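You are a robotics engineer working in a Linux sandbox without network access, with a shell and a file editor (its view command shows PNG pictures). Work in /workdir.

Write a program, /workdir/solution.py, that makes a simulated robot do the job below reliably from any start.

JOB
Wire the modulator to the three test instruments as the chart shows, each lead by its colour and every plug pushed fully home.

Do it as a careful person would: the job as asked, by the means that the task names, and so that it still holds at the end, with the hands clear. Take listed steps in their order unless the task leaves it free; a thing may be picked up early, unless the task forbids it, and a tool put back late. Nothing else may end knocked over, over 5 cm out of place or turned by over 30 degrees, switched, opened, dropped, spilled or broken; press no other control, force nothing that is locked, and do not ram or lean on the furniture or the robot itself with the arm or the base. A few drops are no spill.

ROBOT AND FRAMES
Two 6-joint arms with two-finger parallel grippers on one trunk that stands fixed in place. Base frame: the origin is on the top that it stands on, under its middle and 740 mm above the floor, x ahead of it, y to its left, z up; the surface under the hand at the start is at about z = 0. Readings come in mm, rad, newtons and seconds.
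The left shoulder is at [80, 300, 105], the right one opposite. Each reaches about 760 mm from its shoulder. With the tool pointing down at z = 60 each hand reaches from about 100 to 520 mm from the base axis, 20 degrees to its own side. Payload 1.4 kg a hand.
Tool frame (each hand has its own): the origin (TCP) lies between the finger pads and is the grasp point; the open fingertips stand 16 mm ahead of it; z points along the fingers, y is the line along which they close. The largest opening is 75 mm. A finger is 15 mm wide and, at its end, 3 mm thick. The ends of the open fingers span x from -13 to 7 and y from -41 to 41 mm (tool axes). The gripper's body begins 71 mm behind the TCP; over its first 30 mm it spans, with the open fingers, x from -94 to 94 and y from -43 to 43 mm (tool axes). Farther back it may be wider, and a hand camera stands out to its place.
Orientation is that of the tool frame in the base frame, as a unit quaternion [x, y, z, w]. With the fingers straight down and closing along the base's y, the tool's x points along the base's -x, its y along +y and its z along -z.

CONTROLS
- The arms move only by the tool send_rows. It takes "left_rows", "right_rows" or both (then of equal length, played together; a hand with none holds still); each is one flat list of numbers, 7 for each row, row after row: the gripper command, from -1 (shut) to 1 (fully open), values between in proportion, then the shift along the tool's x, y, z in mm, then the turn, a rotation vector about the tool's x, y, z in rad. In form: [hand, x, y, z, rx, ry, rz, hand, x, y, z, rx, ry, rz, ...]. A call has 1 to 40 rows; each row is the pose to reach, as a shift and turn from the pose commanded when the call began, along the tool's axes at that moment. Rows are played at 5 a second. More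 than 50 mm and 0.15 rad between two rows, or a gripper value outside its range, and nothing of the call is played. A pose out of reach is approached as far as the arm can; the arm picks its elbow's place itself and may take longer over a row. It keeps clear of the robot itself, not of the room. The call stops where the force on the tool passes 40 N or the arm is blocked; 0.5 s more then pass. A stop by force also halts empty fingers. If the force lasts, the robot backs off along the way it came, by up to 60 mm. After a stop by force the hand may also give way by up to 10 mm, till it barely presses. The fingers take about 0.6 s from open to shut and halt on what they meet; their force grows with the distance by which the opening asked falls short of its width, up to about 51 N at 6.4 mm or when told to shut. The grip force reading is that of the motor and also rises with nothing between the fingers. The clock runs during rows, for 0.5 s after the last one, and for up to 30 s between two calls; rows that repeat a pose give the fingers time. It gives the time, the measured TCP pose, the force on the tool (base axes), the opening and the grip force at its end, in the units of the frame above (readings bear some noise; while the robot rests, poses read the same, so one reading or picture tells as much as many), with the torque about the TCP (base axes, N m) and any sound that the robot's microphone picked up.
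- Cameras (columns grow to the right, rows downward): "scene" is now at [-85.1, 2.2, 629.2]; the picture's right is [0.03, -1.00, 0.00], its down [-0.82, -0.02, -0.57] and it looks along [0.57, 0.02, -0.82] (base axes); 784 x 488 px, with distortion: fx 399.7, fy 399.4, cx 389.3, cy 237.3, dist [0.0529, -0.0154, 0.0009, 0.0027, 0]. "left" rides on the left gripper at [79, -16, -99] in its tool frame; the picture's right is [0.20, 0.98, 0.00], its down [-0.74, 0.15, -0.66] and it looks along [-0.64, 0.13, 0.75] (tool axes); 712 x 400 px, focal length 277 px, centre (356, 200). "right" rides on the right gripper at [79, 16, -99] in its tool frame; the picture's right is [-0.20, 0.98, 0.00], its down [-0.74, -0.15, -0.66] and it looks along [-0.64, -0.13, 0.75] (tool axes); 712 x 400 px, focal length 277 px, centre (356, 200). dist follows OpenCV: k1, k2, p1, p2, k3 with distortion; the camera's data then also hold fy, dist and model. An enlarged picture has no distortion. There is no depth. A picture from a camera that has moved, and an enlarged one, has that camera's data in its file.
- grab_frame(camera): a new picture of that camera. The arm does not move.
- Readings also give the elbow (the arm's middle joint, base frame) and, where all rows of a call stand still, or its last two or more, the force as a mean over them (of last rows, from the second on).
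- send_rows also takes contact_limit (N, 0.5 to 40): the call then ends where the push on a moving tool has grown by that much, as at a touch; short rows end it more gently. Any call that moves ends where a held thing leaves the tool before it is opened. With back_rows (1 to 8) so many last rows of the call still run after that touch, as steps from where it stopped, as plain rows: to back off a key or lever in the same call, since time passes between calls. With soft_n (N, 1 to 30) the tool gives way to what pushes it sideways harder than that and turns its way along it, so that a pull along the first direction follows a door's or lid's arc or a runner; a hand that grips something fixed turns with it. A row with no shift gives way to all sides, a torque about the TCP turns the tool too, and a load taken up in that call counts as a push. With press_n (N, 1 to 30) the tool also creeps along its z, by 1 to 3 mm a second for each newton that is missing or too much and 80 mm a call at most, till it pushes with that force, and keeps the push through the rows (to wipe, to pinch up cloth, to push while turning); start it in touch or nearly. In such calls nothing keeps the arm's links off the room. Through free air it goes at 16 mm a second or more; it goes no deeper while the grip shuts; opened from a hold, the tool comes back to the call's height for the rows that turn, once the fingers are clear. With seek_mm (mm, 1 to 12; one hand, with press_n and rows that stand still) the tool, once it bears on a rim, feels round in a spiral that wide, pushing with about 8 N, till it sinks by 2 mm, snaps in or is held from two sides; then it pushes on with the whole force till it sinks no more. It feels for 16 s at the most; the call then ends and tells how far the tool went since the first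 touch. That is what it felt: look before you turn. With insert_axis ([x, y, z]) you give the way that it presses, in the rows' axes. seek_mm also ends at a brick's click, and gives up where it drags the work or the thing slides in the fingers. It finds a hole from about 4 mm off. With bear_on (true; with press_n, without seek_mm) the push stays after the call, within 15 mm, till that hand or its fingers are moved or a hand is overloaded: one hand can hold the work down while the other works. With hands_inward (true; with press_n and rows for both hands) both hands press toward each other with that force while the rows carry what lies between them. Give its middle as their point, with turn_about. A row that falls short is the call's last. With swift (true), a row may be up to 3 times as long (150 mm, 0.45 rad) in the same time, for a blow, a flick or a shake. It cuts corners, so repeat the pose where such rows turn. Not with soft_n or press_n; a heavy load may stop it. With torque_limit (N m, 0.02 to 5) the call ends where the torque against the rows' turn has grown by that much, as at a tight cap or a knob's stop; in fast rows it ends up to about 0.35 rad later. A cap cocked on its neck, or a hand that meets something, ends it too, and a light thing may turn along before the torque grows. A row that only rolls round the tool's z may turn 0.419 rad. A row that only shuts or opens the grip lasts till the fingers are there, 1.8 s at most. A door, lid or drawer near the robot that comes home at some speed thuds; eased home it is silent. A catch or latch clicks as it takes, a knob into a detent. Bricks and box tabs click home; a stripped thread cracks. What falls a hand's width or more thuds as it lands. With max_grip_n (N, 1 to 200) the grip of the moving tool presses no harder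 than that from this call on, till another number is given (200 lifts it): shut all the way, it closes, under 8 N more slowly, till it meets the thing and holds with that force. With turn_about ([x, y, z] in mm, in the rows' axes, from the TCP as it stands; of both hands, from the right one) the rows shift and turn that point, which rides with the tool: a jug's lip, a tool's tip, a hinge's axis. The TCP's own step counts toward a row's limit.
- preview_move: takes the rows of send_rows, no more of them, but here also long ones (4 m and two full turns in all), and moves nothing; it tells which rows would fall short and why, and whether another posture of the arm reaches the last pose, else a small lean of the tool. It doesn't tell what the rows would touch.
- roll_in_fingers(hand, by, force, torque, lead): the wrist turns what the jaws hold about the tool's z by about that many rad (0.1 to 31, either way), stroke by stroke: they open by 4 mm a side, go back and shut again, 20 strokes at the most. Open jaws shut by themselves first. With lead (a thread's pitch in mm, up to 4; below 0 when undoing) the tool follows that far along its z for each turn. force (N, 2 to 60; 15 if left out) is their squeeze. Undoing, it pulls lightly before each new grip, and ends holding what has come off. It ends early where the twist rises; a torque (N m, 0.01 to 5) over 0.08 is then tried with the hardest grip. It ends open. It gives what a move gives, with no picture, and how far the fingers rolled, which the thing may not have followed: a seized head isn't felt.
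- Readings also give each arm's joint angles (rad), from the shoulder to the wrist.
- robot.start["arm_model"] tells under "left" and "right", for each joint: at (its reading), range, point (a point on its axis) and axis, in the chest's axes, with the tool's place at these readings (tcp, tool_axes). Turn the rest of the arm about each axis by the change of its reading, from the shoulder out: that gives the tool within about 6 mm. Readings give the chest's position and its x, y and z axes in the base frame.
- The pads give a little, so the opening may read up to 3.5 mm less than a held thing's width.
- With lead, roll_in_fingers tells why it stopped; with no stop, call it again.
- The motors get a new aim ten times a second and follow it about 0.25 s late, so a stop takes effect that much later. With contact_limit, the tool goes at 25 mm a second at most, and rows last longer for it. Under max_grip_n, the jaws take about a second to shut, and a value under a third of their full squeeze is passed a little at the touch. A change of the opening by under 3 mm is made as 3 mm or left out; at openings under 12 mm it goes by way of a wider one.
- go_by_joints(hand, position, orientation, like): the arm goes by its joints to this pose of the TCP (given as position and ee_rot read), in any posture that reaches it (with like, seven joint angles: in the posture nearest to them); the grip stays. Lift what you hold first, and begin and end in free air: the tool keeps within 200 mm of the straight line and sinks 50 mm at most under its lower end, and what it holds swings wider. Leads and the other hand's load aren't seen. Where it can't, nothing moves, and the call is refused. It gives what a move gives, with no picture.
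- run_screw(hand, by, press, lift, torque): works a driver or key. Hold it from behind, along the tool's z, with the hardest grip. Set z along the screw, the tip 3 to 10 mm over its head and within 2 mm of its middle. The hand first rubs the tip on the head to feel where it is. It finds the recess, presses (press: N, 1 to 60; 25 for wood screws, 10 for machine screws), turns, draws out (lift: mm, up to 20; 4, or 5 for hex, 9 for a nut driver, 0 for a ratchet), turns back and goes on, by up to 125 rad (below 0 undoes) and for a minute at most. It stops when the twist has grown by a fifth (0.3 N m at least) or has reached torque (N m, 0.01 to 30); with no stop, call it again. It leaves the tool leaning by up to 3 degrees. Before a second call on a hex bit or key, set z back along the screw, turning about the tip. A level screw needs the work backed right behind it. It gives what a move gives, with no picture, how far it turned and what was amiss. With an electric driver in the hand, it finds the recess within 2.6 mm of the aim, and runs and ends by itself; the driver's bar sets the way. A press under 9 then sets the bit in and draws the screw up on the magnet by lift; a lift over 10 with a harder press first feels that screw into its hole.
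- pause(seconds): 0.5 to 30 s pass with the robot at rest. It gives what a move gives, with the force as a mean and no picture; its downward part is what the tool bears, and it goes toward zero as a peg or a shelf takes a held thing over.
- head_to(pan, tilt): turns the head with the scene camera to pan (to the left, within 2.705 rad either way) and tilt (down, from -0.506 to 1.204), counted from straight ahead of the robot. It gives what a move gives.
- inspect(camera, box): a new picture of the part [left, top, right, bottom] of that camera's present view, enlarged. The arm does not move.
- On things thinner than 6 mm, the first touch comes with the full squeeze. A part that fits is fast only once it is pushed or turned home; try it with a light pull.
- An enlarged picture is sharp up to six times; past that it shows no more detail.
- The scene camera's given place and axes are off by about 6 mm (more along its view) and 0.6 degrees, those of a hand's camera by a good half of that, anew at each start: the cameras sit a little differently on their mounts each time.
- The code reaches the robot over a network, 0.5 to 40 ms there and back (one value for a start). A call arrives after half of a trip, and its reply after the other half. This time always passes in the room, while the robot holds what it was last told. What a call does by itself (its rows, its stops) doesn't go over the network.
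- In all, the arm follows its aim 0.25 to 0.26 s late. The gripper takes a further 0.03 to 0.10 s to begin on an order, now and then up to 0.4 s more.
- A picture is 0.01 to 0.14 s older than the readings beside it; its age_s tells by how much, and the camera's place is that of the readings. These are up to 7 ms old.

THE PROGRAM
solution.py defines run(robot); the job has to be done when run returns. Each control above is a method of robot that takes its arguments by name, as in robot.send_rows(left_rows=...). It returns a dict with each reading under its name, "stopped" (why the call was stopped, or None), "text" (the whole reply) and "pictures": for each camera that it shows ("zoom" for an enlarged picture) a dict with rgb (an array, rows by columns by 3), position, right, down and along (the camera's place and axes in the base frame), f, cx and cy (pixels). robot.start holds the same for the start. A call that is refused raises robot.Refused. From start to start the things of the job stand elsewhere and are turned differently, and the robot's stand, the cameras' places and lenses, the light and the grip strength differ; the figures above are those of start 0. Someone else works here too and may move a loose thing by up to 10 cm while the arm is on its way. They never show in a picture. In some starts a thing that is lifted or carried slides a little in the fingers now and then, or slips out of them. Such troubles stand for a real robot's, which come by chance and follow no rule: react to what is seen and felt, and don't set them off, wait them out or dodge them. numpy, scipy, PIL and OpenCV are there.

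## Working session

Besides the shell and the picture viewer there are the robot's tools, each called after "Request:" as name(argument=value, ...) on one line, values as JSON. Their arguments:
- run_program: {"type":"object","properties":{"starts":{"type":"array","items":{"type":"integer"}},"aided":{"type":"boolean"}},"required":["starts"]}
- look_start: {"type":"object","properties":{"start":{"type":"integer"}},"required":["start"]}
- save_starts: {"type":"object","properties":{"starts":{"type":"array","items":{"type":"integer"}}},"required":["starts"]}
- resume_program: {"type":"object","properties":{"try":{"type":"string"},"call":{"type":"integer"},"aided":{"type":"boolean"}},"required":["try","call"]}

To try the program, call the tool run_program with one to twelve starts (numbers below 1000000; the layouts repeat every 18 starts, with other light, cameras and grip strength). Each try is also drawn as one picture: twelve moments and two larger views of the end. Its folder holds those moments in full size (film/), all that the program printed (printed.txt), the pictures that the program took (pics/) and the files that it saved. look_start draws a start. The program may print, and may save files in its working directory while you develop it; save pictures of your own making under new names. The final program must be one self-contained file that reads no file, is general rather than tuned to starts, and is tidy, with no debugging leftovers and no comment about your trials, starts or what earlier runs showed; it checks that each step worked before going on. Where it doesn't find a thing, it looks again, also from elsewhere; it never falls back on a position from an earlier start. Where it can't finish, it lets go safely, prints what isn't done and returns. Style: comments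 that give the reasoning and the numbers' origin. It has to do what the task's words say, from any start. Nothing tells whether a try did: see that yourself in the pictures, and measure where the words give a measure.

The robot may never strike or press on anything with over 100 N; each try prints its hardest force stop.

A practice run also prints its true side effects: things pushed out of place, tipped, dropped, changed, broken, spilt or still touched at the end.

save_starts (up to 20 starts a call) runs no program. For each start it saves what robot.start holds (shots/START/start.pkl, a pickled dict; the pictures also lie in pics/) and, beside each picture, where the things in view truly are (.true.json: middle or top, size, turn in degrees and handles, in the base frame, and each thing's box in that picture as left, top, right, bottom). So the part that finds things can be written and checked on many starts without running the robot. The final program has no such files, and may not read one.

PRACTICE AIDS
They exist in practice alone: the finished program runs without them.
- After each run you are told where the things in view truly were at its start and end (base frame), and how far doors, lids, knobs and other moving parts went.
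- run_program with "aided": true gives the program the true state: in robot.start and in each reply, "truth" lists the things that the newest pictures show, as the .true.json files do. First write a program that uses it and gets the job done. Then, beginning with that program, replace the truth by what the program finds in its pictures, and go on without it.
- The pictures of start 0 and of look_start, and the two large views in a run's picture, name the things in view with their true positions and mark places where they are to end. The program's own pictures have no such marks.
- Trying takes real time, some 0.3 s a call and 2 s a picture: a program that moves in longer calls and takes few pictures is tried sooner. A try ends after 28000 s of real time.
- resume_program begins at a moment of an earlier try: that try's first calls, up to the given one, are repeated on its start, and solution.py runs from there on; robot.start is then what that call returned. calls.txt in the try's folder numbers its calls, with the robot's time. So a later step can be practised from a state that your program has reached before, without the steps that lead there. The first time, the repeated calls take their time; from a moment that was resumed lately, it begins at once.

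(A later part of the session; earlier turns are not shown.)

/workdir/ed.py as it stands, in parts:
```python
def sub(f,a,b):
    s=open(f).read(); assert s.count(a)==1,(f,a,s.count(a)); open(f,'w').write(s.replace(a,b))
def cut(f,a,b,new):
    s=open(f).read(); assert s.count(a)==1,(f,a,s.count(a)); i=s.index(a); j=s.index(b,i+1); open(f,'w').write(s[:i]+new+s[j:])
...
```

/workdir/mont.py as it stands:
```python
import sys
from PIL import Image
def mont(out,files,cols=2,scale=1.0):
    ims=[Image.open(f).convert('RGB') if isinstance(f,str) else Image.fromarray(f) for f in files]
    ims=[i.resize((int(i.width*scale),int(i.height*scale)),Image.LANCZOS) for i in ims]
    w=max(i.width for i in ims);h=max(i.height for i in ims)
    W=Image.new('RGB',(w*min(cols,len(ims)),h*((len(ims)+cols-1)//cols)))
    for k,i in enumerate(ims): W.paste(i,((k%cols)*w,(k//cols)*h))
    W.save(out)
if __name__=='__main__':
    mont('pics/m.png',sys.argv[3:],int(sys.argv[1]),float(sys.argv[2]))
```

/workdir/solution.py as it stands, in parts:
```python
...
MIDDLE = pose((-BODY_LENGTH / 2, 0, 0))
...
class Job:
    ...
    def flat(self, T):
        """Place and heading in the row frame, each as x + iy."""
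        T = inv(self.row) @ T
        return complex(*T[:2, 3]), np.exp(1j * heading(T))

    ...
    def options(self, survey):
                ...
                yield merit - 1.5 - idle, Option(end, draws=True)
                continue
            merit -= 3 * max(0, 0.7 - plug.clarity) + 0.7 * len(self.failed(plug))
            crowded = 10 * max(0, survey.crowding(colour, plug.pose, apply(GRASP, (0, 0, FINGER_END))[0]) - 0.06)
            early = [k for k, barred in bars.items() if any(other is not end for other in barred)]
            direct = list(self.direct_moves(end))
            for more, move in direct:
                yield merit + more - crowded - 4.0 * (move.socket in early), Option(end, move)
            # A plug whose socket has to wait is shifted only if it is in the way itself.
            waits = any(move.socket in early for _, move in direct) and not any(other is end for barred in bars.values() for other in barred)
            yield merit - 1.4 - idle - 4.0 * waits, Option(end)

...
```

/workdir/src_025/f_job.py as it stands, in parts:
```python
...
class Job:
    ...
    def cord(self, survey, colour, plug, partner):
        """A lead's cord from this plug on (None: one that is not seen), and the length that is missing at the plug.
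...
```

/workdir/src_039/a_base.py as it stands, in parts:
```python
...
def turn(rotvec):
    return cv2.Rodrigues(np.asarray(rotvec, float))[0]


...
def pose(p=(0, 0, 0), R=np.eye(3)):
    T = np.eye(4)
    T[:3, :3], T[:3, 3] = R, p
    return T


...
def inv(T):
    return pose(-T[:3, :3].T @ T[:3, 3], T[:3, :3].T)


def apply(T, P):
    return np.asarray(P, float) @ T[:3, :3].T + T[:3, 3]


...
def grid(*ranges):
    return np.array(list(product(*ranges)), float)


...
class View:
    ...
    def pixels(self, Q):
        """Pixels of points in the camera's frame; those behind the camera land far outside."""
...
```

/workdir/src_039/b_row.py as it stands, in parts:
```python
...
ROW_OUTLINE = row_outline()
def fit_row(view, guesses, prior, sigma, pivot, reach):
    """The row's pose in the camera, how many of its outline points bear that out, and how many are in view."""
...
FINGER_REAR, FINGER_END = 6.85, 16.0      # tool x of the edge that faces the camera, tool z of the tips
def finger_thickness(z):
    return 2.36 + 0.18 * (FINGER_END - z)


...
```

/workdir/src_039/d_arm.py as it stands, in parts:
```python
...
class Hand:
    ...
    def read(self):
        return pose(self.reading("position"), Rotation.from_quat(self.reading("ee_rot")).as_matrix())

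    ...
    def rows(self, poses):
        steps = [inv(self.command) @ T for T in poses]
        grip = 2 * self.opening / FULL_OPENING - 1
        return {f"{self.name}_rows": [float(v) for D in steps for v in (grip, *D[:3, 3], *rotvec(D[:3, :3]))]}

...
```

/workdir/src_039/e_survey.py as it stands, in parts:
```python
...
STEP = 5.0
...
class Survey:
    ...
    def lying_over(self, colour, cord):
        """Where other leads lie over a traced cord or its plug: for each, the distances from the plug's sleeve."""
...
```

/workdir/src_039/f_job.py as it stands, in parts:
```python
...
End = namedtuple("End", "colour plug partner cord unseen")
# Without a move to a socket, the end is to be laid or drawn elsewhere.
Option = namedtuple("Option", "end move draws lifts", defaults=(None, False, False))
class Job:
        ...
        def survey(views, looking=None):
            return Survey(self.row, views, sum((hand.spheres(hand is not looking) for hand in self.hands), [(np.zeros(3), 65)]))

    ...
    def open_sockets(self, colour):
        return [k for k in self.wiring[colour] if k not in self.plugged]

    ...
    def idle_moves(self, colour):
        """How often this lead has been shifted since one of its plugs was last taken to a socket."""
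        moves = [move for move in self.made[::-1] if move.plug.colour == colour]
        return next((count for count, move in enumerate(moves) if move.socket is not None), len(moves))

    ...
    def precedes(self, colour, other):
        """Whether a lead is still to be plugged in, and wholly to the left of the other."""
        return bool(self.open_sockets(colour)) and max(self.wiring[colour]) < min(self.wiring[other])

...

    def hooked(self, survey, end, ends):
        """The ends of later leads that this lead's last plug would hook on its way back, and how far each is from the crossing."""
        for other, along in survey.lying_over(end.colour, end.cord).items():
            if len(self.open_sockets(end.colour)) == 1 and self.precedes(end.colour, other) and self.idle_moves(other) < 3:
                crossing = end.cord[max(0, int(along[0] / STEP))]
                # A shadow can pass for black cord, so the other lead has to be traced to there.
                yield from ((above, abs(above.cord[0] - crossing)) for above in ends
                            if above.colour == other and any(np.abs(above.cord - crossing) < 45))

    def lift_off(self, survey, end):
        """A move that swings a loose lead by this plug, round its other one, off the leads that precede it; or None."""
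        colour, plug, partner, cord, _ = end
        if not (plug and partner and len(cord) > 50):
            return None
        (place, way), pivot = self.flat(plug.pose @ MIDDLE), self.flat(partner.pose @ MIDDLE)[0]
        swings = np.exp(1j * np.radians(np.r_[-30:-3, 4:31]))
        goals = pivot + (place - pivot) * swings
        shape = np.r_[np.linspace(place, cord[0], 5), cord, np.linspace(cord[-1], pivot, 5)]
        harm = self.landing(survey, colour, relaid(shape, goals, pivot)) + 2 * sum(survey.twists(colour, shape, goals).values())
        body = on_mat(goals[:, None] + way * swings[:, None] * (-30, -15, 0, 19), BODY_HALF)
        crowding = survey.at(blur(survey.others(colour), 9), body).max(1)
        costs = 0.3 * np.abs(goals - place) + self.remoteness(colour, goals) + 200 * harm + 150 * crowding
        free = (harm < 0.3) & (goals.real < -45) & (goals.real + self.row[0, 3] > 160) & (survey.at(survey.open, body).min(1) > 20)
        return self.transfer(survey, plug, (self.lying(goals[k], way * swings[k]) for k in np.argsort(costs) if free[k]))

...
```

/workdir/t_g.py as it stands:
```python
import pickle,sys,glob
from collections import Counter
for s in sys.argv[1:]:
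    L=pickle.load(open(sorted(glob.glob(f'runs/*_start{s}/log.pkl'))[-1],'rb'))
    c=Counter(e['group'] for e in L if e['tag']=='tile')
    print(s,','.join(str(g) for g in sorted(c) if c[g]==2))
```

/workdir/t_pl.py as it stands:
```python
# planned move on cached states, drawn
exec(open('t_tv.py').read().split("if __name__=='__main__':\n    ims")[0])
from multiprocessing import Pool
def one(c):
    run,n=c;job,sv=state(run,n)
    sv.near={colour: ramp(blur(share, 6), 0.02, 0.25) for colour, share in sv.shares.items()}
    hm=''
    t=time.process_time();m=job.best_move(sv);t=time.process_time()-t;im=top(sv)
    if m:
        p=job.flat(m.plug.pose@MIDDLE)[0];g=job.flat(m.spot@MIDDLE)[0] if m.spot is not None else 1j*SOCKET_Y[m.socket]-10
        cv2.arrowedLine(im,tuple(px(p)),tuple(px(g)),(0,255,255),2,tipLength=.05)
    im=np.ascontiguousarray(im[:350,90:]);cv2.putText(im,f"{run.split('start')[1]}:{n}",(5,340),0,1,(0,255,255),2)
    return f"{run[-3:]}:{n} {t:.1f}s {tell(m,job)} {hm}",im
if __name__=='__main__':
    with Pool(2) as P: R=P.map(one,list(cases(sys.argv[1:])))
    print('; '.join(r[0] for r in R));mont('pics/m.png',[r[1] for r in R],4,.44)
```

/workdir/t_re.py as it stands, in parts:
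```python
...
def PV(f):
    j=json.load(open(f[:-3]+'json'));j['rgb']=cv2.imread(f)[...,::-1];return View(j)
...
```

View /workdir/pics/m1.png

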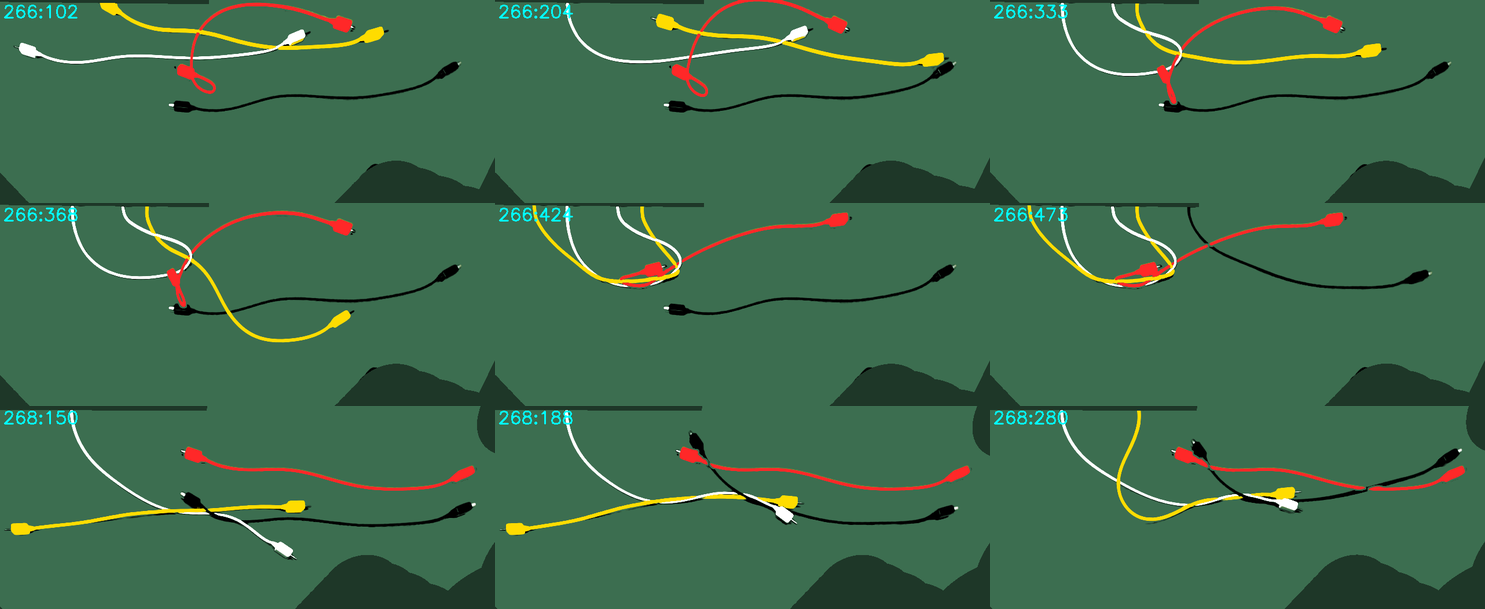

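View /workdir/pics/m2.png

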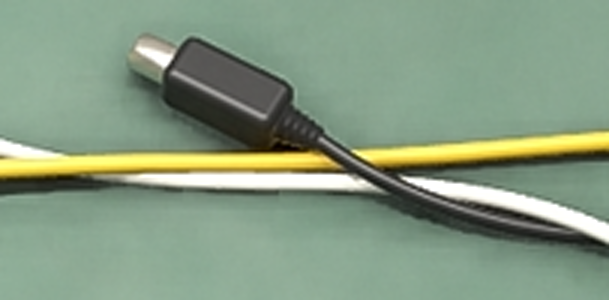

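```bash
cd /workdir && grep -n "SIGHT FAILED" runs/039_start266/out.txt runs/039_start272/out.txt | cut -c1-170 | head -14; ls runs/039_start266/pics | grep -E "^(39|40|41)[0-9]_" | grep png | tr '\n' ' '; sed -n 1,112p src/b_row.py
```

```text
runs/039_start266/out.txt:126:     SIGHT FAILED [-17.   -0.7  -0.1] [-0.3  0.3 -0.1] F [-0.5 -0.2  0.8] # 382
runs/039_start266/out.txt:127:     SIGHT FAILED [-11.   -0.4  -0.9] [-0.1  0.3 -0.1] F [-3.8 -0.1 -0.9] # 384
runs/039_start266/out.txt:129:     SIGHT FAILED [-5.  -0.8 -0.3] [-0.1 -0.2 -0. ] F [-2.2 -1.1 -1. ] # 388
runs/039_start266/out.txt:130:     SIGHT FAILED [-4.  -0.1  0.9] [-0.1 -0.3 -0. ] F [-3.1 -0.5 -1.5] # 390
runs/039_start266/out.txt:131:     SIGHT FAILED [-4.9  0.7  0.9] [-0.  -0.   0.1] F [-1.6  0.3 -0.5] # 392
runs/039_start266/out.txt:132:     SIGHT FAILED [-3.5  0.8 -0.6] [0.1 0.2 0.1] F [-2.5 -0.2 -1.3] # 394
runs/039_start266/out.txt:133:     SIGHT FAILED [-0.5  0.4 -0.8] [0.1 0.2 0.1] F [-2.6  0.3  0.5] # 396
runs/039_start266/out.txt:134:     SIGHT FAILED [ 0.9  0.  -1.2] [ 0.3  0.3 -0.2] F [-5.5  0.7  0.6] # 398
runs/039_start266/out.txt:135:     SIGHT FAILED [-2.6  0.3  0.3] [ 0.3  0.1 -0.2] F [3.2 0.1 0.1] # 400
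runs/039_start266/out.txt:136:     SIGHT FAILED [-1.5  0.2  0.6] [ 0.1 -0.  -0.1] F [-2.8  0.1 -0.5] # 402
runs/039_start266/out.txt:137:     SIGHT FAILED [ 2.1 -0.2  0.2] [ 0.1 -0.  -0.1] F [-3.   0.2 -0.4] # 404
runs/039_start272/out.txt:135:     SIGHT FAILED [-17.3  -0.5  -0.2] [-0.2  0.2  0.2] F [-1.6  1.1  1.1] # 302
395_zoom.png 396_zoom.png 397_zoom.png 398_zoom.png 399_zoom.png 403_zoom.png 405_zoom.png 412_zoom.png 414_left.png 417_left.png 419_left.png 

# ---------------------------------------------------------------- the instruments

# The four fronts lie in one plane. Row frame: origin on the mat under the middle of that plane,
# x into the instruments, y to the left. The sizes were measured from pictures of the fronts.
SOCKET_Y = np.array([261, 205, 124, 82, 40, -2, -74, -124, -205, -261], float)
SOCKET_Z = 40.0
RING_RADIUS = 9.17
# Light front plates (1) and the receiver's dark display (-1): left, right, bottom, top.
PLATES = [(291, 171, 21, 77, 1), (-48, -150, 21, 77, 1), (-174, -292, 21, 93, 1), (-188, -278, 70, 88, -1)]
MODULATOR_BAND = (141, -19, 21)
# Each case: left, right, height (the modulator's with the part on its top).
CASES = [(294, 168, 82), (150, -28, 68), (-44, -154, 82), (-170, -296, 98)]
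CASE_DEPTH = 110
# What else the hands keep out of: near, far, right, left, height. Another job's tray, part holder and
# charger stand to the left of the instruments, and a wall ends the bench on the right.
BESIDE = [(-108, 0, 384, 505, 30), (-215, -125, 435, 525, 55), (-300, 300, 550, 900, 300), (-600, 600, -900, -540, 900)]


def row_outline():
    points = []
    for y in SOCKET_Y:
        for a in np.linspace(0, 2 * np.pi, 24, endpoint=False):
            points.append((y + RING_RADIUS * np.cos(a), SOCKET_Z + RING_RADIUS * np.sin(a), np.cos(a), np.sin(a)))
    for left, right, bottom, top, light in PLATES:
        for y in np.linspace(left - 5, right + 5, 24):
            points += [(y, bottom, 0, light), (y, top, 0, -light)]
        for z in np.arange(bottom + 4, top - 3, 4.5):
            points += [(left, z, -light, 0), (right, z, light, 0)]
    points += [(y, MODULATOR_BAND[2], 0, 1) for y in np.linspace(*MODULATOR_BAND[:2], 24)]
    points = np.array(points)
    P, bright = np.insert(points[:, :2], 0, 0, 1), np.insert(points[:, 2:], 0, 0, 1)
    return P, np.cross(bright, (1, 0, 0)), bright


ROW_OUTLINE = row_outline()


def fit_row(view, guesses, prior, sigma, pivot, reach):
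    """The row's pose in the camera, how many of its outline points bear that out, and how many are in view."""
    image = brightness(view)
    fits = [fit_outline(view, image, lambda _: ROW_OUTLINE, C, C if prior is None else prior, sigma,
                        (9, 6, 4, 3, 2, 1.5, 1.5), 0.03, pivot)
            for C in best_shifts(view, image, lambda _: ROW_OUTLINE, guesses, reach)[:4]]
    return max(((C, good.sum(), seen.sum()) for C, good, seen in fits), key=lambda fit: fit[1])


def track_row(view, C, pivot):
    """The row's pose in a hand's camera, looked for ever more widely round C, or None.

    A fit that has caught on the wrong edges has up to 0.66 of its points borne out, mostly under 0.4;
    the true one has 0.53 to 0.96. The widest search allows for the 6 degrees by which an arm may be off.
    """
    fits = []
    for roll, yaws, depths, reach, enough in ((0, (0,), (0,), 16, 0.7), (0.05, (-0.025, 0, 0.025), (-5, 0, 5), 24, 0.5),
                                              (0.11, np.arange(-0.09, 0.1, 0.03), (-12, 0, 12), 50, 0.42)):
        guesses = [C @ pose(pivot + (x, 0, 0), turn((a, 0, b))) @ pose(-pivot)
                   for x, a, b in grid(depths, np.arange(-roll, roll + 0.01, 0.0167), yaws)]
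        fits.append(fit_row(view, guesses, C, (0.05,) * 3 + (10,) * 3, pivot, reach))
        found, good, seen = max(fits, key=lambda fit: fit[1])
        if good > max(enough * seen, 90):
            return found
    return None


def locate_row(view):
    """The row's pose in the base frame from a whole scene picture, or None."""
    guesses = [inv(view.T) @ flat_pose(x, y, 0, yaw) for x in range(250, 560, 60)
               for y in range(-240, 241, 80) for yaw in np.radians(np.arange(-10, 11, 2.5))]
    C, good, _ = fit_row(view, guesses, None, (0.015, 0.015, 0.05, 10, 10, 10), (0, 0, SOCKET_Z), 20)
    if good < 0.55 * len(ROW_OUTLINE[0]):
        return None
    # One picture tells distance poorly, so the row is slid along the line of sight until it stands on the mat.
    T = view.T @ C
    eye, middle = view.T[:3, 3], apply(T, (0, 0, SOCKET_Z))
    middle = eye + (middle - eye) * (SOCKET_Z - eye[2]) / (middle[2] - eye[2])
    along = T[:3, 1] - (middle - eye) * T[2, 1] / (middle[2] - eye[2])
    return flat_pose(middle[0], middle[1], 0, np.arctan2(-along[0], along[1]))


# ---------------------------------------------------------------- the fingers

FINGER_REAR, FINGER_END = 6.85, 16.0      # tool x of the edge that faces the camera, tool z of the tips


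def finger_thickness(z):
    return 2.36 + 0.18 * (FINGER_END - z)


def finger_outline(width):
    """Outline of both fingertips as the hand's camera sees it (tool frame; measured from pictures)."""
    rows = []
    for side in (1, -1):
        for d in np.linspace(2, 18, 12):
            rows.append([(FINGER_REAR, side * (width / 2 + finger_thickness(FINGER_END - d)), FINGER_END - d), (0, side * 0.18, -1), (0, side, 0)])
        for d in np.linspace(3, 24, 12):
            rows.append([(-6.6 - 0.77 * d, side * width / 2, FINGER_END - d), (-0.77, 0, -1), (0, -side, 0)])
        for y in (0.8, 1.2, 1.6, 2.0):
            rows.append([(FINGER_REAR, side * (width / 2 + y), FINGER_END), (0, 1, 0), (0, 0, 1)])
    return tuple(np.array(rows, float).transpose(1, 0, 2))


def fit_mount(view, mount, width):
    """The camera's pose in the tool frame from the open fingertips, whose distance gives the depth."""
    image = np.log(blur(view.rgb.max(2), 0.7) + 10)
    outline = finger_outline(width)
    guesses = [pose((0, 0, dz)) @ inv(mount) for dz in range(-16, 17, 2)]
    fits = [fit_outline(view, image, lambda _: outline, C, inv(mount), (1e-4,) * 3 + (8,) * 3, (5, 3, 2, 1.5), 0.02)
            for C in best_shifts(view, image, lambda _: outline, guesses, 50)[:3]]
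    C, good, _ = max(fits, key=lambda fit: fit[1].sum())
    return inv(C), good.mean()
```

```bash
cd /workdir && ls runs/039_start266/pics | grep png | sed -n 130,175p | tr '\n' ' '; sed -n 378,386p runs/039_start266/calls.txt | cut -c1-120; cat src/e_insert.py
```

```text
548_right.png 550_right.png 552_right.png 554_right.png 556_right.png 558_right.png 560_right.png 569_zoom.png 570_zoom.png 571_zoom.png 572_zoom.png 573_zoom.png 574_zoom.png 575_zoom.png 576_zoom.png 579_zoom.png 582_zoom.png 589_zoom.png 591_right.png 593_right.png 595_right.png 597_right.png 599_right.png 601_right.png 603_right.png 605_right.png 607_right.png 618_zoom.png 619_zoom.png 620_zoom.png 621_zoom.png 622_zoom.png 623_zoom.png 624_zoom.png 625_zoom.png 626_zoom.png 629_zoom.png 631_zoom.png 638_zoom.png 640_right.png 643_right.png 645_right.png 647_right.png 649_right.png 651_right.png 653_right.png 378 356.0 s send_rows
379 362.5 s send_rows
380 362.6 s inspect
381 366.2 s send_rows
382 366.2 s grab_frame
383 368.8 s send_rows
384 368.8 s grab_frame
385 371.4 s send_rows
386 371.5 s grab_frame


# ---------------------------------------------------------------- one plug into one socket

MAX_PUSH = 31.0         # N: the firmest plugs need 30, and one more step stays under the robot's stop at 40
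SEATING_PUSH = 16.0     # after the snap the plug slides under 12 N; the rest allows for the joints' friction
FORCE_STEP = 4.0


class Insertion:
    """One try. S is the socket's pose, held the plug's in the tool frame, and sight finds the tool's true pose."""

    def __init__(self, hand, S, held, pin, sight):
        self.hand, self.S, self.pin, self.sight = hand, S, pin, sight
        self.tip = held @ pose((pin, 0, 0))
        self.sag = inv(hand.tool()) @ hand.command

    def place(self):
        """The pin's tip in the socket's frame."""
        return (inv(self.S) @ self.hand.tool() @ self.tip)[:3, 3]

    def aim(self, depth, y=0.0, z=0.0):
        return self.S @ pose((depth, y, z)) @ inv(self.tip)

    def steer(self, depth, gain):
        self.hand.nudge(self.aim(depth), gain)
        self.sight(self.hand)
        return self.place()

    def enter(self):
        """Bring the pin to the hole and on until it bears, steering by the camera."""
        self.sight(self.hand)
        for depth in (-9, -6, -5, -5, -5):
            now = self.steer(depth, 0.85)
            if depth > -7 and np.hypot(*now[1:]) < 0.8:
                break
        self.sag = inv(self.hand.tool()) @ self.hand.command
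        # The arm is so soft that a command 5 mm beyond a touch presses with only 2 or 3 N.
        behind, retreats = 0.0, 0
        for _ in range(22):
            # The joints slip in jerks. The hole's mouth centres a pin to 0.5 mm; one that bears farther out is on the rim.
            if now[0] < 2 and retreats < 5 and np.hypot(*now[1:]) > (0.9 if behind > 2 else 1.8):
                now, behind, retreats = self.steer(min(now[0], -3) - behind, 0.85), 0.0, retreats + 1
            elif behind > 4.5:
                break
            else:
                before, now = now, self.steer(now[0] + 4, 0.75)
                behind = max(0.0, behind + 3 - (now[0] - before[0]))

    def push(self, force=MAX_PUSH):
        """Push straight, harder step by step; returns whether the plug snapped home."""
        hand, along = self.hand, self.S[:3, 0]
        snaps, line = hand.snaps, self.place()
        before = line[0]
        for _ in range(14):
            now = self.place()
            # A pin beside the hole skids over the front; one that has gone on is held by the hole.
            skids = np.hypot(*(now - line)[1:]) > (4.5 if now[0] - line[0] < 4 else 9)
            if hand.snaps > snaps or skids or -hand.reading("contact_force") @ along > force:
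                break
            try:
                hand.nudge(self.aim(2 * now[0] - before, *line[1:]), 0.7, hand.wind_up(FORCE_STEP * along, self.S[:3, 3]))
            except Setback:
                break
            before = now[0]
        return hand.snaps > snaps

    def relax(self, depth):
        """Take the strain out of the arm, which would otherwise jump when the fingers open."""
        self.hand.follow([self.aim(depth) @ self.sag], step=12)

    def seat(self):
        """The snap comes up to 2 mm before the plug is fully home."""
        self.push(SEATING_PUSH)
        self.relax(self.pin)

    def comes_away(self):
        """Try the plug with a light pull."""
        start = self.place()[0]
        for _ in range(3):
            self.hand.nudge(self.aim(start - 4), 0.7, self.hand.wind_up(-0.75 * FORCE_STEP * self.S[:3, 0], self.S[:3, 3]))
            if self.place()[0] < start - 6:
                return True
        return False

    def drive_home(self):
        """Whether the plug is home. If it is not, the pin is clear of the front again."""
        for _ in range(3):
            if self.push():
                break
            depth = np.clip(self.place()[0] - 4, 0, self.pin)   # the hand gives by about 4 mm under the push
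            self.relax(depth)
            if self.comes_away():
                self.relax(-18)
                return False
            # No snap, yet the socket holds it: it is pushed again, and what three full pushes don't move is home.
            self.relax(depth)
        self.seat()
        return True
```

```bash
cd /workdir && ls runs/039_start266/pics | grep png | sort -n | tr '\n' ' ' | cut -c1-1500; grep -n "grab_frame\|inspect" runs/039_start266/calls.txt | awk '$1~/:382$/' ; sed -n '/^382/,+6p' runs/039_start266/replies.txt | head -5 | cut -c1-300
```

```text
000_left.png 000_right.png 000_scene.png 005_scene.png 006_zoom.png 009_zoom.png 012_left.png 015_left.png 019_left.png 023_zoom.png 026_right.png 029_right.png 033_right.png 046_zoom.png 047_zoom.png 080_zoom.png 082_zoom.png 095_zoom.png 096_zoom.png 115_zoom.png 116_zoom.png 129_zoom.png 131_zoom.png 140_zoom.png 142_left.png 144_left.png 146_left.png 148_left.png 151_left.png 153_left.png 155_left.png 157_left.png 166_zoom.png 167_zoom.png 168_zoom.png 210_zoom.png 213_zoom.png 224_zoom.png 225_zoom.png 226_zoom.png 254_zoom.png 256_zoom.png 264_zoom.png 267_right.png 269_right.png 271_right.png 273_right.png 275_right.png 277_right.png 279_right.png 281_right.png 283_right.png 294_zoom.png 295_zoom.png 296_zoom.png 297_zoom.png 324_zoom.png 326_zoom.png 334_zoom.png 336_left.png 338_left.png 340_left.png 342_left.png 344_left.png 347_left.png 349_left.png 358_zoom.png 359_zoom.png 360_zoom.png 361_zoom.png 363_zoom.png 382_zoom.png 384_zoom.png 395_zoom.png 396_zoom.png 397_zoom.png 398_zoom.png 399_zoom.png 403_zoom.png 405_zoom.png 412_zoom.png 414_left.png 417_left.png 419_left.png 421_left.png 423_left.png 425_left.png 427_left.png 429_left.png 431_left.png 433_left.png 436_left.png 438_left.png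 440_left.png 442_left.png 454_zoom.png 455_zoom.png 456_zoom.png 457_zoom.png 458_zoom.png 459_zoom.png 468_zoom.png 470_zoom.png 478_zoom.png 480_right.png 482_right.png 484_right.png 486_right.png 488_right.png 490_right.png 492_right.png 494_right.png 504_zoom.png 505_zoom
382:382 366.2 s grab_frame
```

```bash
cd /workdir && python3 - <<'E'
import cv2
from mont import mont
mont('pics/m.png',[cv2.imread(f'runs/039_start266/pics/{n}_left.png')[::-1,::-1,::-1] for n in (414,425,438)],3,.7)
E
```

```text
(no output)
```

View /workdir/pics/m.png

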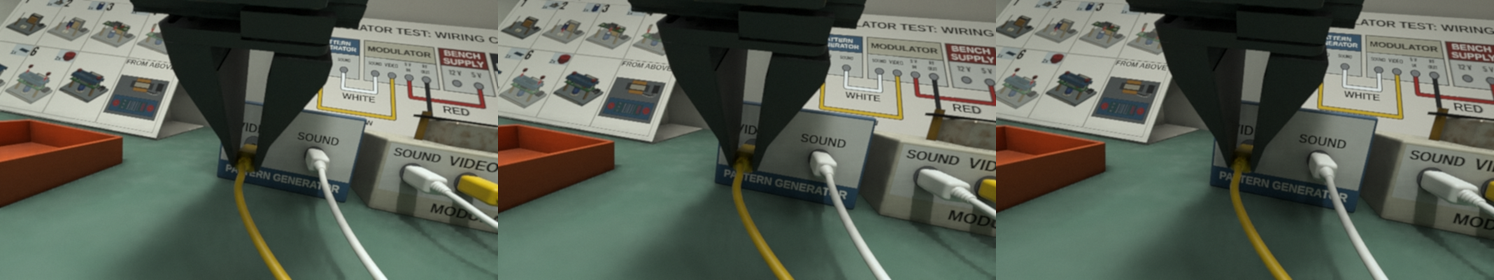

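```bash
cd /workdir && cat > /tmp/t2.py <<'E'
exec(open('t_re.py').read())
from multiprocessing import Pool
def one(a):
    run,f=a
    row=[l for l in log(run) if l['tag']=='chart'][0]['row']
    v=PV(f);C=inv(v.T)@row;pivot=apply(inv(row),apply(v.T,(0,0,120)))
    out=[]
    for roll, yaws, depths, reach, enough in ((0.11, np.arange(-0.09, 0.1, 0.03), (-12, 0, 12), 50, 0.42),):
        guesses = [C @ pose(pivot + (x, 0, 0), turn((a, 0, b))) @ pose(-pivot) for x, a, b in grid(depths, np.arange(-roll, roll + 0.01, 0.0167), yaws)]
        F,good,seen=fit_row(v, guesses, C, (0.05,) * 3 + (10,) * 3, pivot, reach)
    im=v.rgb.astype(np.uint8).copy()
    for u in v.pixels(apply(F,ROW_OUTLINE[0])): cv2.circle(im,tuple(u.clip(-999,2000).astype(int)),1,(255,0,255),-1)
    return f'{f[-12:]} {good} {seen} {np.round(inv(F)[:3,3],1)}',im[::-1,::-1]
if __name__=='__main__':
    A=[('039_start266',f'runs/039_start266/pics/{n}_left.png') for n in (414,417,419,421,423,425,427,429,431,433,436,438,440,442)]
    with Pool(2) as P: R=P.map(one,A)
    print(*[r[0] for r in R],sep='\n');mont('pics/m.png',[R[i][1] for i in (0,5,11)],3,.7)
E
python3 /tmp/t2.py; sed -n '/^def fit_outline/,/^def [a-z_]*(/p' src/a_base.py; sed -n '/def sighted/,/    def [a-z]/p' src/d_arm.py
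```

```text
414_left.png 36 179 [-191.6  233.6   91.4]
417_left.png 33 177 [-180.9  228.4   85.8]
419_left.png 43 172 [-166.3  232.3   85.6]
421_left.png 90 170 [-163.9  244.4   76.9]
423_left.png 91 168 [-163.3  244.8   76.8]
425_left.png 89 167 [-163.4  245.4   78.6]
427_left.png 86 166 [-162.3  245.3   77. ]
429_left.png 87 164 [-159.2  244.9   77.3]
431_left.png 88 163 [-157.5  245.2   77.6]
433_left.png 88 165 [-160.9  246.1   78.3]
436_left.png 87 165 [-160.5  245.9   77.2]
438_left.png 87 163 [-156.8  245.2   77.5]
440_left.png 90 162 [-155.3  245.1   78.4]
442_left.png 93 160 [-154.6  245.2   77.4]
def fit_outline(view, image, outline_at, C, prior, sigma, reaches, floor, pivot=(0, 0, 0)):
    """Move a thing's pose in the camera, C, until its outline lies on the picture's edges.

    prior is the pose expected and sigma its spread (three turns about pivot, three shifts, in the
    thing's axes). Returns the pose, and for each outline point whether it lies on an edge and
    whether it is in the picture.
    """
    base = prior @ pose(pivot)
    D = inv(base) @ C @ pose(pivot)
    x = np.r_[rotvec(D[:3, :3]), D[:3, 3]]
    weight = 1 / np.asarray(sigma, float)

    def at(x):
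        return base @ pose(x[3:], turn(x[:3])) @ inv(pose(pivot))

    for reach in reaches:
        outline = outline_at(at(x))
        uv, n = edge_frame(view, at(x), outline)
        found, edge, seen = find_edges(image, uv, n, reach, floor)

        def misfit(x):
            return ((view.pixels(apply(at(x), outline[0])) - edge) * n).sum(1)

        for _ in range(4):
            r = misfit(x)
            J = np.stack([(misfit(x + d) - r) / 1e-4 for d in 1e-4 * np.eye(6)], 1)
            # Cauchy weights; neighbouring points err together, so each counts as good to half the reach.
            w = found / (1 + (4 * r / reach) ** 2) / (reach / 2) ** 2
            x = x - np.linalg.solve(J.T @ (J * w[:, None]) + np.diag(weight ** 2),
                                    J.T @ (w * r) + weight ** 2 * x)
    return at(x), found & (np.abs(misfit(x)) < 0.4 * reaches[-1]), seen


def best_shifts(view, image, outline_at, guesses, reach):
    def sighted(self, true):
        """Learn from a true pose that the camera found: joint errors for everywhere, the rest for near here."""
        q, here = self.joints(), self.chain.forward(self.joints())[0][:3, 3]
        self.rest = here, np.eye(4)
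        if all(np.linalg.norm(here - place) > 30 for place, _, _ in self.sightings[-1:]):
            now, (_, points, axes) = self.tool(), self.chain.forward(q + self.offsets[:6])
            # Least squares, with sightings good to 2 mm and 0.01 rad and errors of some 0.02 rad and 8 mm.
            A = np.block([[np.cross(axes, now[:3, 3] - points).T / 2, np.eye(3) / 2], [axes.T / 0.01, np.zeros((3, 3))]])
            miss = np.r_[(true[:3, 3] - now[:3, 3]) / 2, rotvec(true[:3, :3] @ now[:3, :3].T) / 0.01]
            self.sightings.append((here, A.T @ A, A.T @ (miss + A @ self.offsets)))
            _, normal, right = (sum(part) for part in zip(*self.sightings))
            self.offsets = np.linalg.solve(normal + np.diag([0.02 ** -2] * 6 + [8 ** -2] * 3), right)
        self.rest = here, inv(self.tool()) @ true

    def spheres(self, camera):
```

View /workdir/pics/m.png

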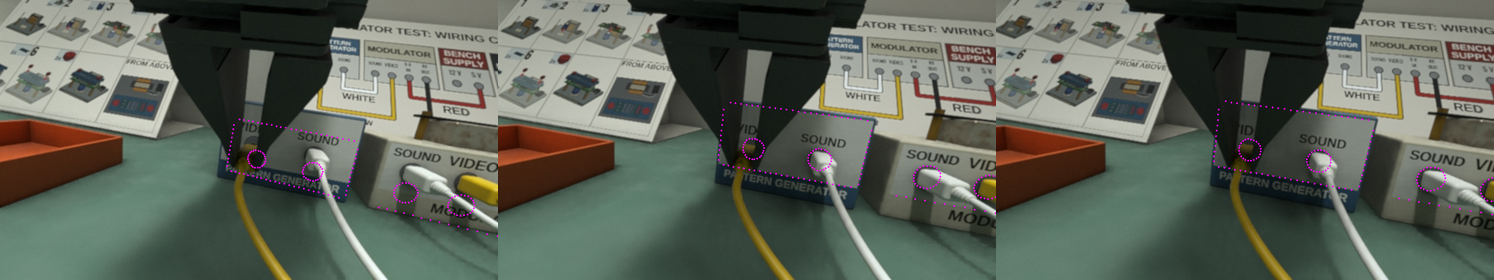

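```bash
cd /workdir && cat > /tmp/e3.py <<'E'
from ed import *
sub('src/b_row.py','if good > max(enough * seen, 90):','if good > max(enough * seen, 75):      # at the row\'s end, with its sockets full, there are some 85')
cut(J,'''    def hooked(self''','''    def lift_off(self''','''    def hooked(self, survey, end, ends):
        """The ends of later leads that this lead's last plug would hook on its way back, and how far each is from the crossing."""
        for other, along in survey.lying_over(end.colour, end.cord).items():
            if len(self.open_sockets(end.colour)) == 1 and self.precedes(end.colour, other) and self.idle_moves(other) < 3:
                crossing = end.cord[max(0, int(along[0] / STEP))]
                # A shadow can pass for black cord, so that lead has to be traced to there. One that is twisted in can't be lifted.
                yield from ((above, abs(above.cord[0] - crossing)) for above in ends if above.colour == other
                            and any(np.abs(above.cord - crossing) < 45) and end.colour not in survey.lying_over(other, above.cord))

''')
sub(J,'''# Without a move to a socket, the end is to be laid or drawn elsewhere.''','''# Without a move to a socket, the end is to be laid elsewhere, or drawn out, or lifted off another lead.''')
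E
PYTHONPATH=. python3 /tmp/e3.py && ./build.sh x_dev && python3 t_pl.py 268:150 250:151 259:646 && python3 t_g.py 265 267 274 270 && awk 'length>140{print FILENAME": "FNR": "length}' src/[a-g]_*.py
```

```text
268:150 3.1s yellow l (-182,-171)->3 ; 250:151 2.6s yellow l (-180,-171)->3 ; 259:646 0.8s white l (-216,-151)->2 
265 41,78,110,155,187,223,283,328,370,413,464,508
267 43,77,113,152,221,268,363,433,473,505,552,593,649,662,704
274 42,73,105,152,178,208,265,306,349,397,439,483
270 40,65,96,150,233,300,341,373,410,460,502,542,591,628
src/b_row.py: 96: 147
src/f_job.py: 272: 142
src/f_job.py: 484: 141
src/f_job.py: 506: 143
```

```bash
cd /workdir && sed -n '272p;484p;506p' src/f_job.py; awk 'length>140' src_036/[a-g]_*.py | wc -l; cat > /tmp/e4.py <<'E'
from ed import *
sub('src/b_row.py','''        if good > max(enough * seen, 75):      # at the row's end, with its sockets full, there are some 85''','''        if good > max(enough * seen, 75):''') if False else None
s=open('src/b_row.py').read()
print([l for l in s.split('\n') if len(l)>140])
E
PYTHONPATH=. python3 /tmp/e4.py
```

```text
        used = np.array([self.flat(move.spot @ MIDDLE)[0] for move in self.made if move.spot is not None and move.plug.colour == plug.colour])
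            waits = any(move.socket in early for _, move in direct) and not any(other is end for barred in bars.values() for other in barred)
        for radius, reach, span, enough in ((22, 70, 0.05, 0.55), (30, 90, 0.3, 0.38)) if near else ((34, 80, 0.3, 0.5), (55, 140, 0.7, 0.45)):
5
['            rows.append([(FINGER_REAR, side * (width / 2 + finger_thickness(FINGER_END - d)), FINGER_END - d), (0, side * 0.18, -1), (0, side, 0)])']
```

```bash
cd /workdir && cat > /tmp/e4.py <<'E'
from ed import *
sub('src/b_row.py','''            rows.append([(FINGER_REAR, side * (width / 2 + finger_thickness(FINGER_END - d)), FINGER_END - d), (0, side * 0.18, -1), (0, side, 0)])''',
'''            z = FINGER_END - d
            rows.append([(FINGER_REAR, side * (width / 2 + finger_thickness(z)), z), (0, side * 0.18, -1), (0, side, 0)])''')
sub(J,'''        used = np.array([self.flat(move.spot @ MIDDLE)[0] for move in self.made if move.spot is not None and move.plug.colour == plug.colour])''',
'''        used = np.array([self.flat(move.spot @ MIDDLE)[0] for move in self.made
                         if move.spot is not None and move.plug.colour == plug.colour])''')
sub(J,'''            waits = any(move.socket in early for _, move in direct) and not any(other is end for barred in bars.values() for other in barred)''',
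'''            endangered = any(other is end for barred in bars.values() for other in barred)
            waits = any(move.socket in early for _, move in direct) and not endangered''')
sub(J,'''        for radius, reach, span, enough in ((22, 70, 0.05, 0.55), (30, 90, 0.3, 0.38)) if near else ((34, 80, 0.3, 0.5), (55, 140, 0.7, 0.45)):''',
'''        # Each search: the picture's radius (mm), the shifts (px) and turns (rad) tried, and the share of the outline needed.
        searches = ((22, 70, 0.05, 0.55), (30, 90, 0.3, 0.38)) if near else ((34, 80, 0.3, 0.5), (55, 140, 0.7, 0.45))
        for radius, reach, span, enough in searches:''')
sub(J,'''            # A plug whose socket has to wait is shifted only if it is in the way itself.''','''            # A plug whose socket has to wait is shifted only if it is about to be barred itself.''')
E
PYTHONPATH=. python3 /tmp/e4.py; sed -n '/^def best_shifts/,/^$/p' src/a_base.py; sed -n '/    def look/,/^$/p' src/d_arm.py; ./build.sh x_dev; python3 -c "import ast;ast.parse(open('solution.py').read())"
```

```text
def best_shifts(view, image, outline_at, guesses, reach):
    """For each guessed pose in the camera, the shift across the view that best lays the outline on edges."""
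    soft = blur(image, 1.3)
    g = (cv2.Sobel(soft, cv2.CV_32F, 1, 0) + 1j * cv2.Sobel(soft, cv2.CV_32F, 0, 1)) / 8
    # Squaring a direction as a complex number makes a rise and a fall count alike.
    power = 2 if image.ndim == 3 else 1
    g = (g ** 2).mean(2) / ((np.abs(g) ** 2).mean(2) + 0.012 ** 2) if power == 2 else g / (np.abs(g) + 0.02)
    g = np.pad([g.real, g.imag], ((0, 0), (2 * reach, 2 * reach), (2 * reach, 2 * reach))).astype(np.float32)
    results = []
    for C in guesses:
        outline = outline_at(C)
        uv, n = edge_frame(view, C, outline)
        keep = view.inside(uv, 1 - reach)
        votes = np.zeros((2 * reach + 1,) * 2, np.float32)
        for (u, v), d in zip(uv[keep].astype(int) + reach, (n[keep] @ (1, 1j)) ** power):
            window = g[:, v:v + 2 * reach + 1, u:u + 2 * reach + 1]
            votes += float(d.real) * window[0] + float(d.imag) * window[1]
        v, u = np.array(np.unravel_index(votes.argmax(), votes.shape)) - reach
        depth = apply(C, outline[0][keep])[:, 2].sum() / max(keep.sum(), 1)
        results.append((votes.max(), shifted(C, (*(depth * np.array([u, v]) / view.f), 0))))
    return [C for _, C in sorted(results, key=lambda r: -r[0])]

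    def look(self, at=None, radius=30.0):
        """A picture; with at, one enlarged to this radius round that point."""
        camera = self.tool() @ self.mount
        if at is None:
            picture = self.robot.grab_frame(camera=self.name)["pictures"][self.name]
        else:
            Q = apply(inv(camera), at)
            half = radius * self.lens.f[0] / max(Q[2], 30)
            box = self.lens.box_round(self.lens.pixels(Q) + [[-half], [half]])
            picture = self.robot.inspect(camera=self.name, box=box)["pictures"]["zoom"]
        view = View(picture)
        view.T = camera
        return view
```

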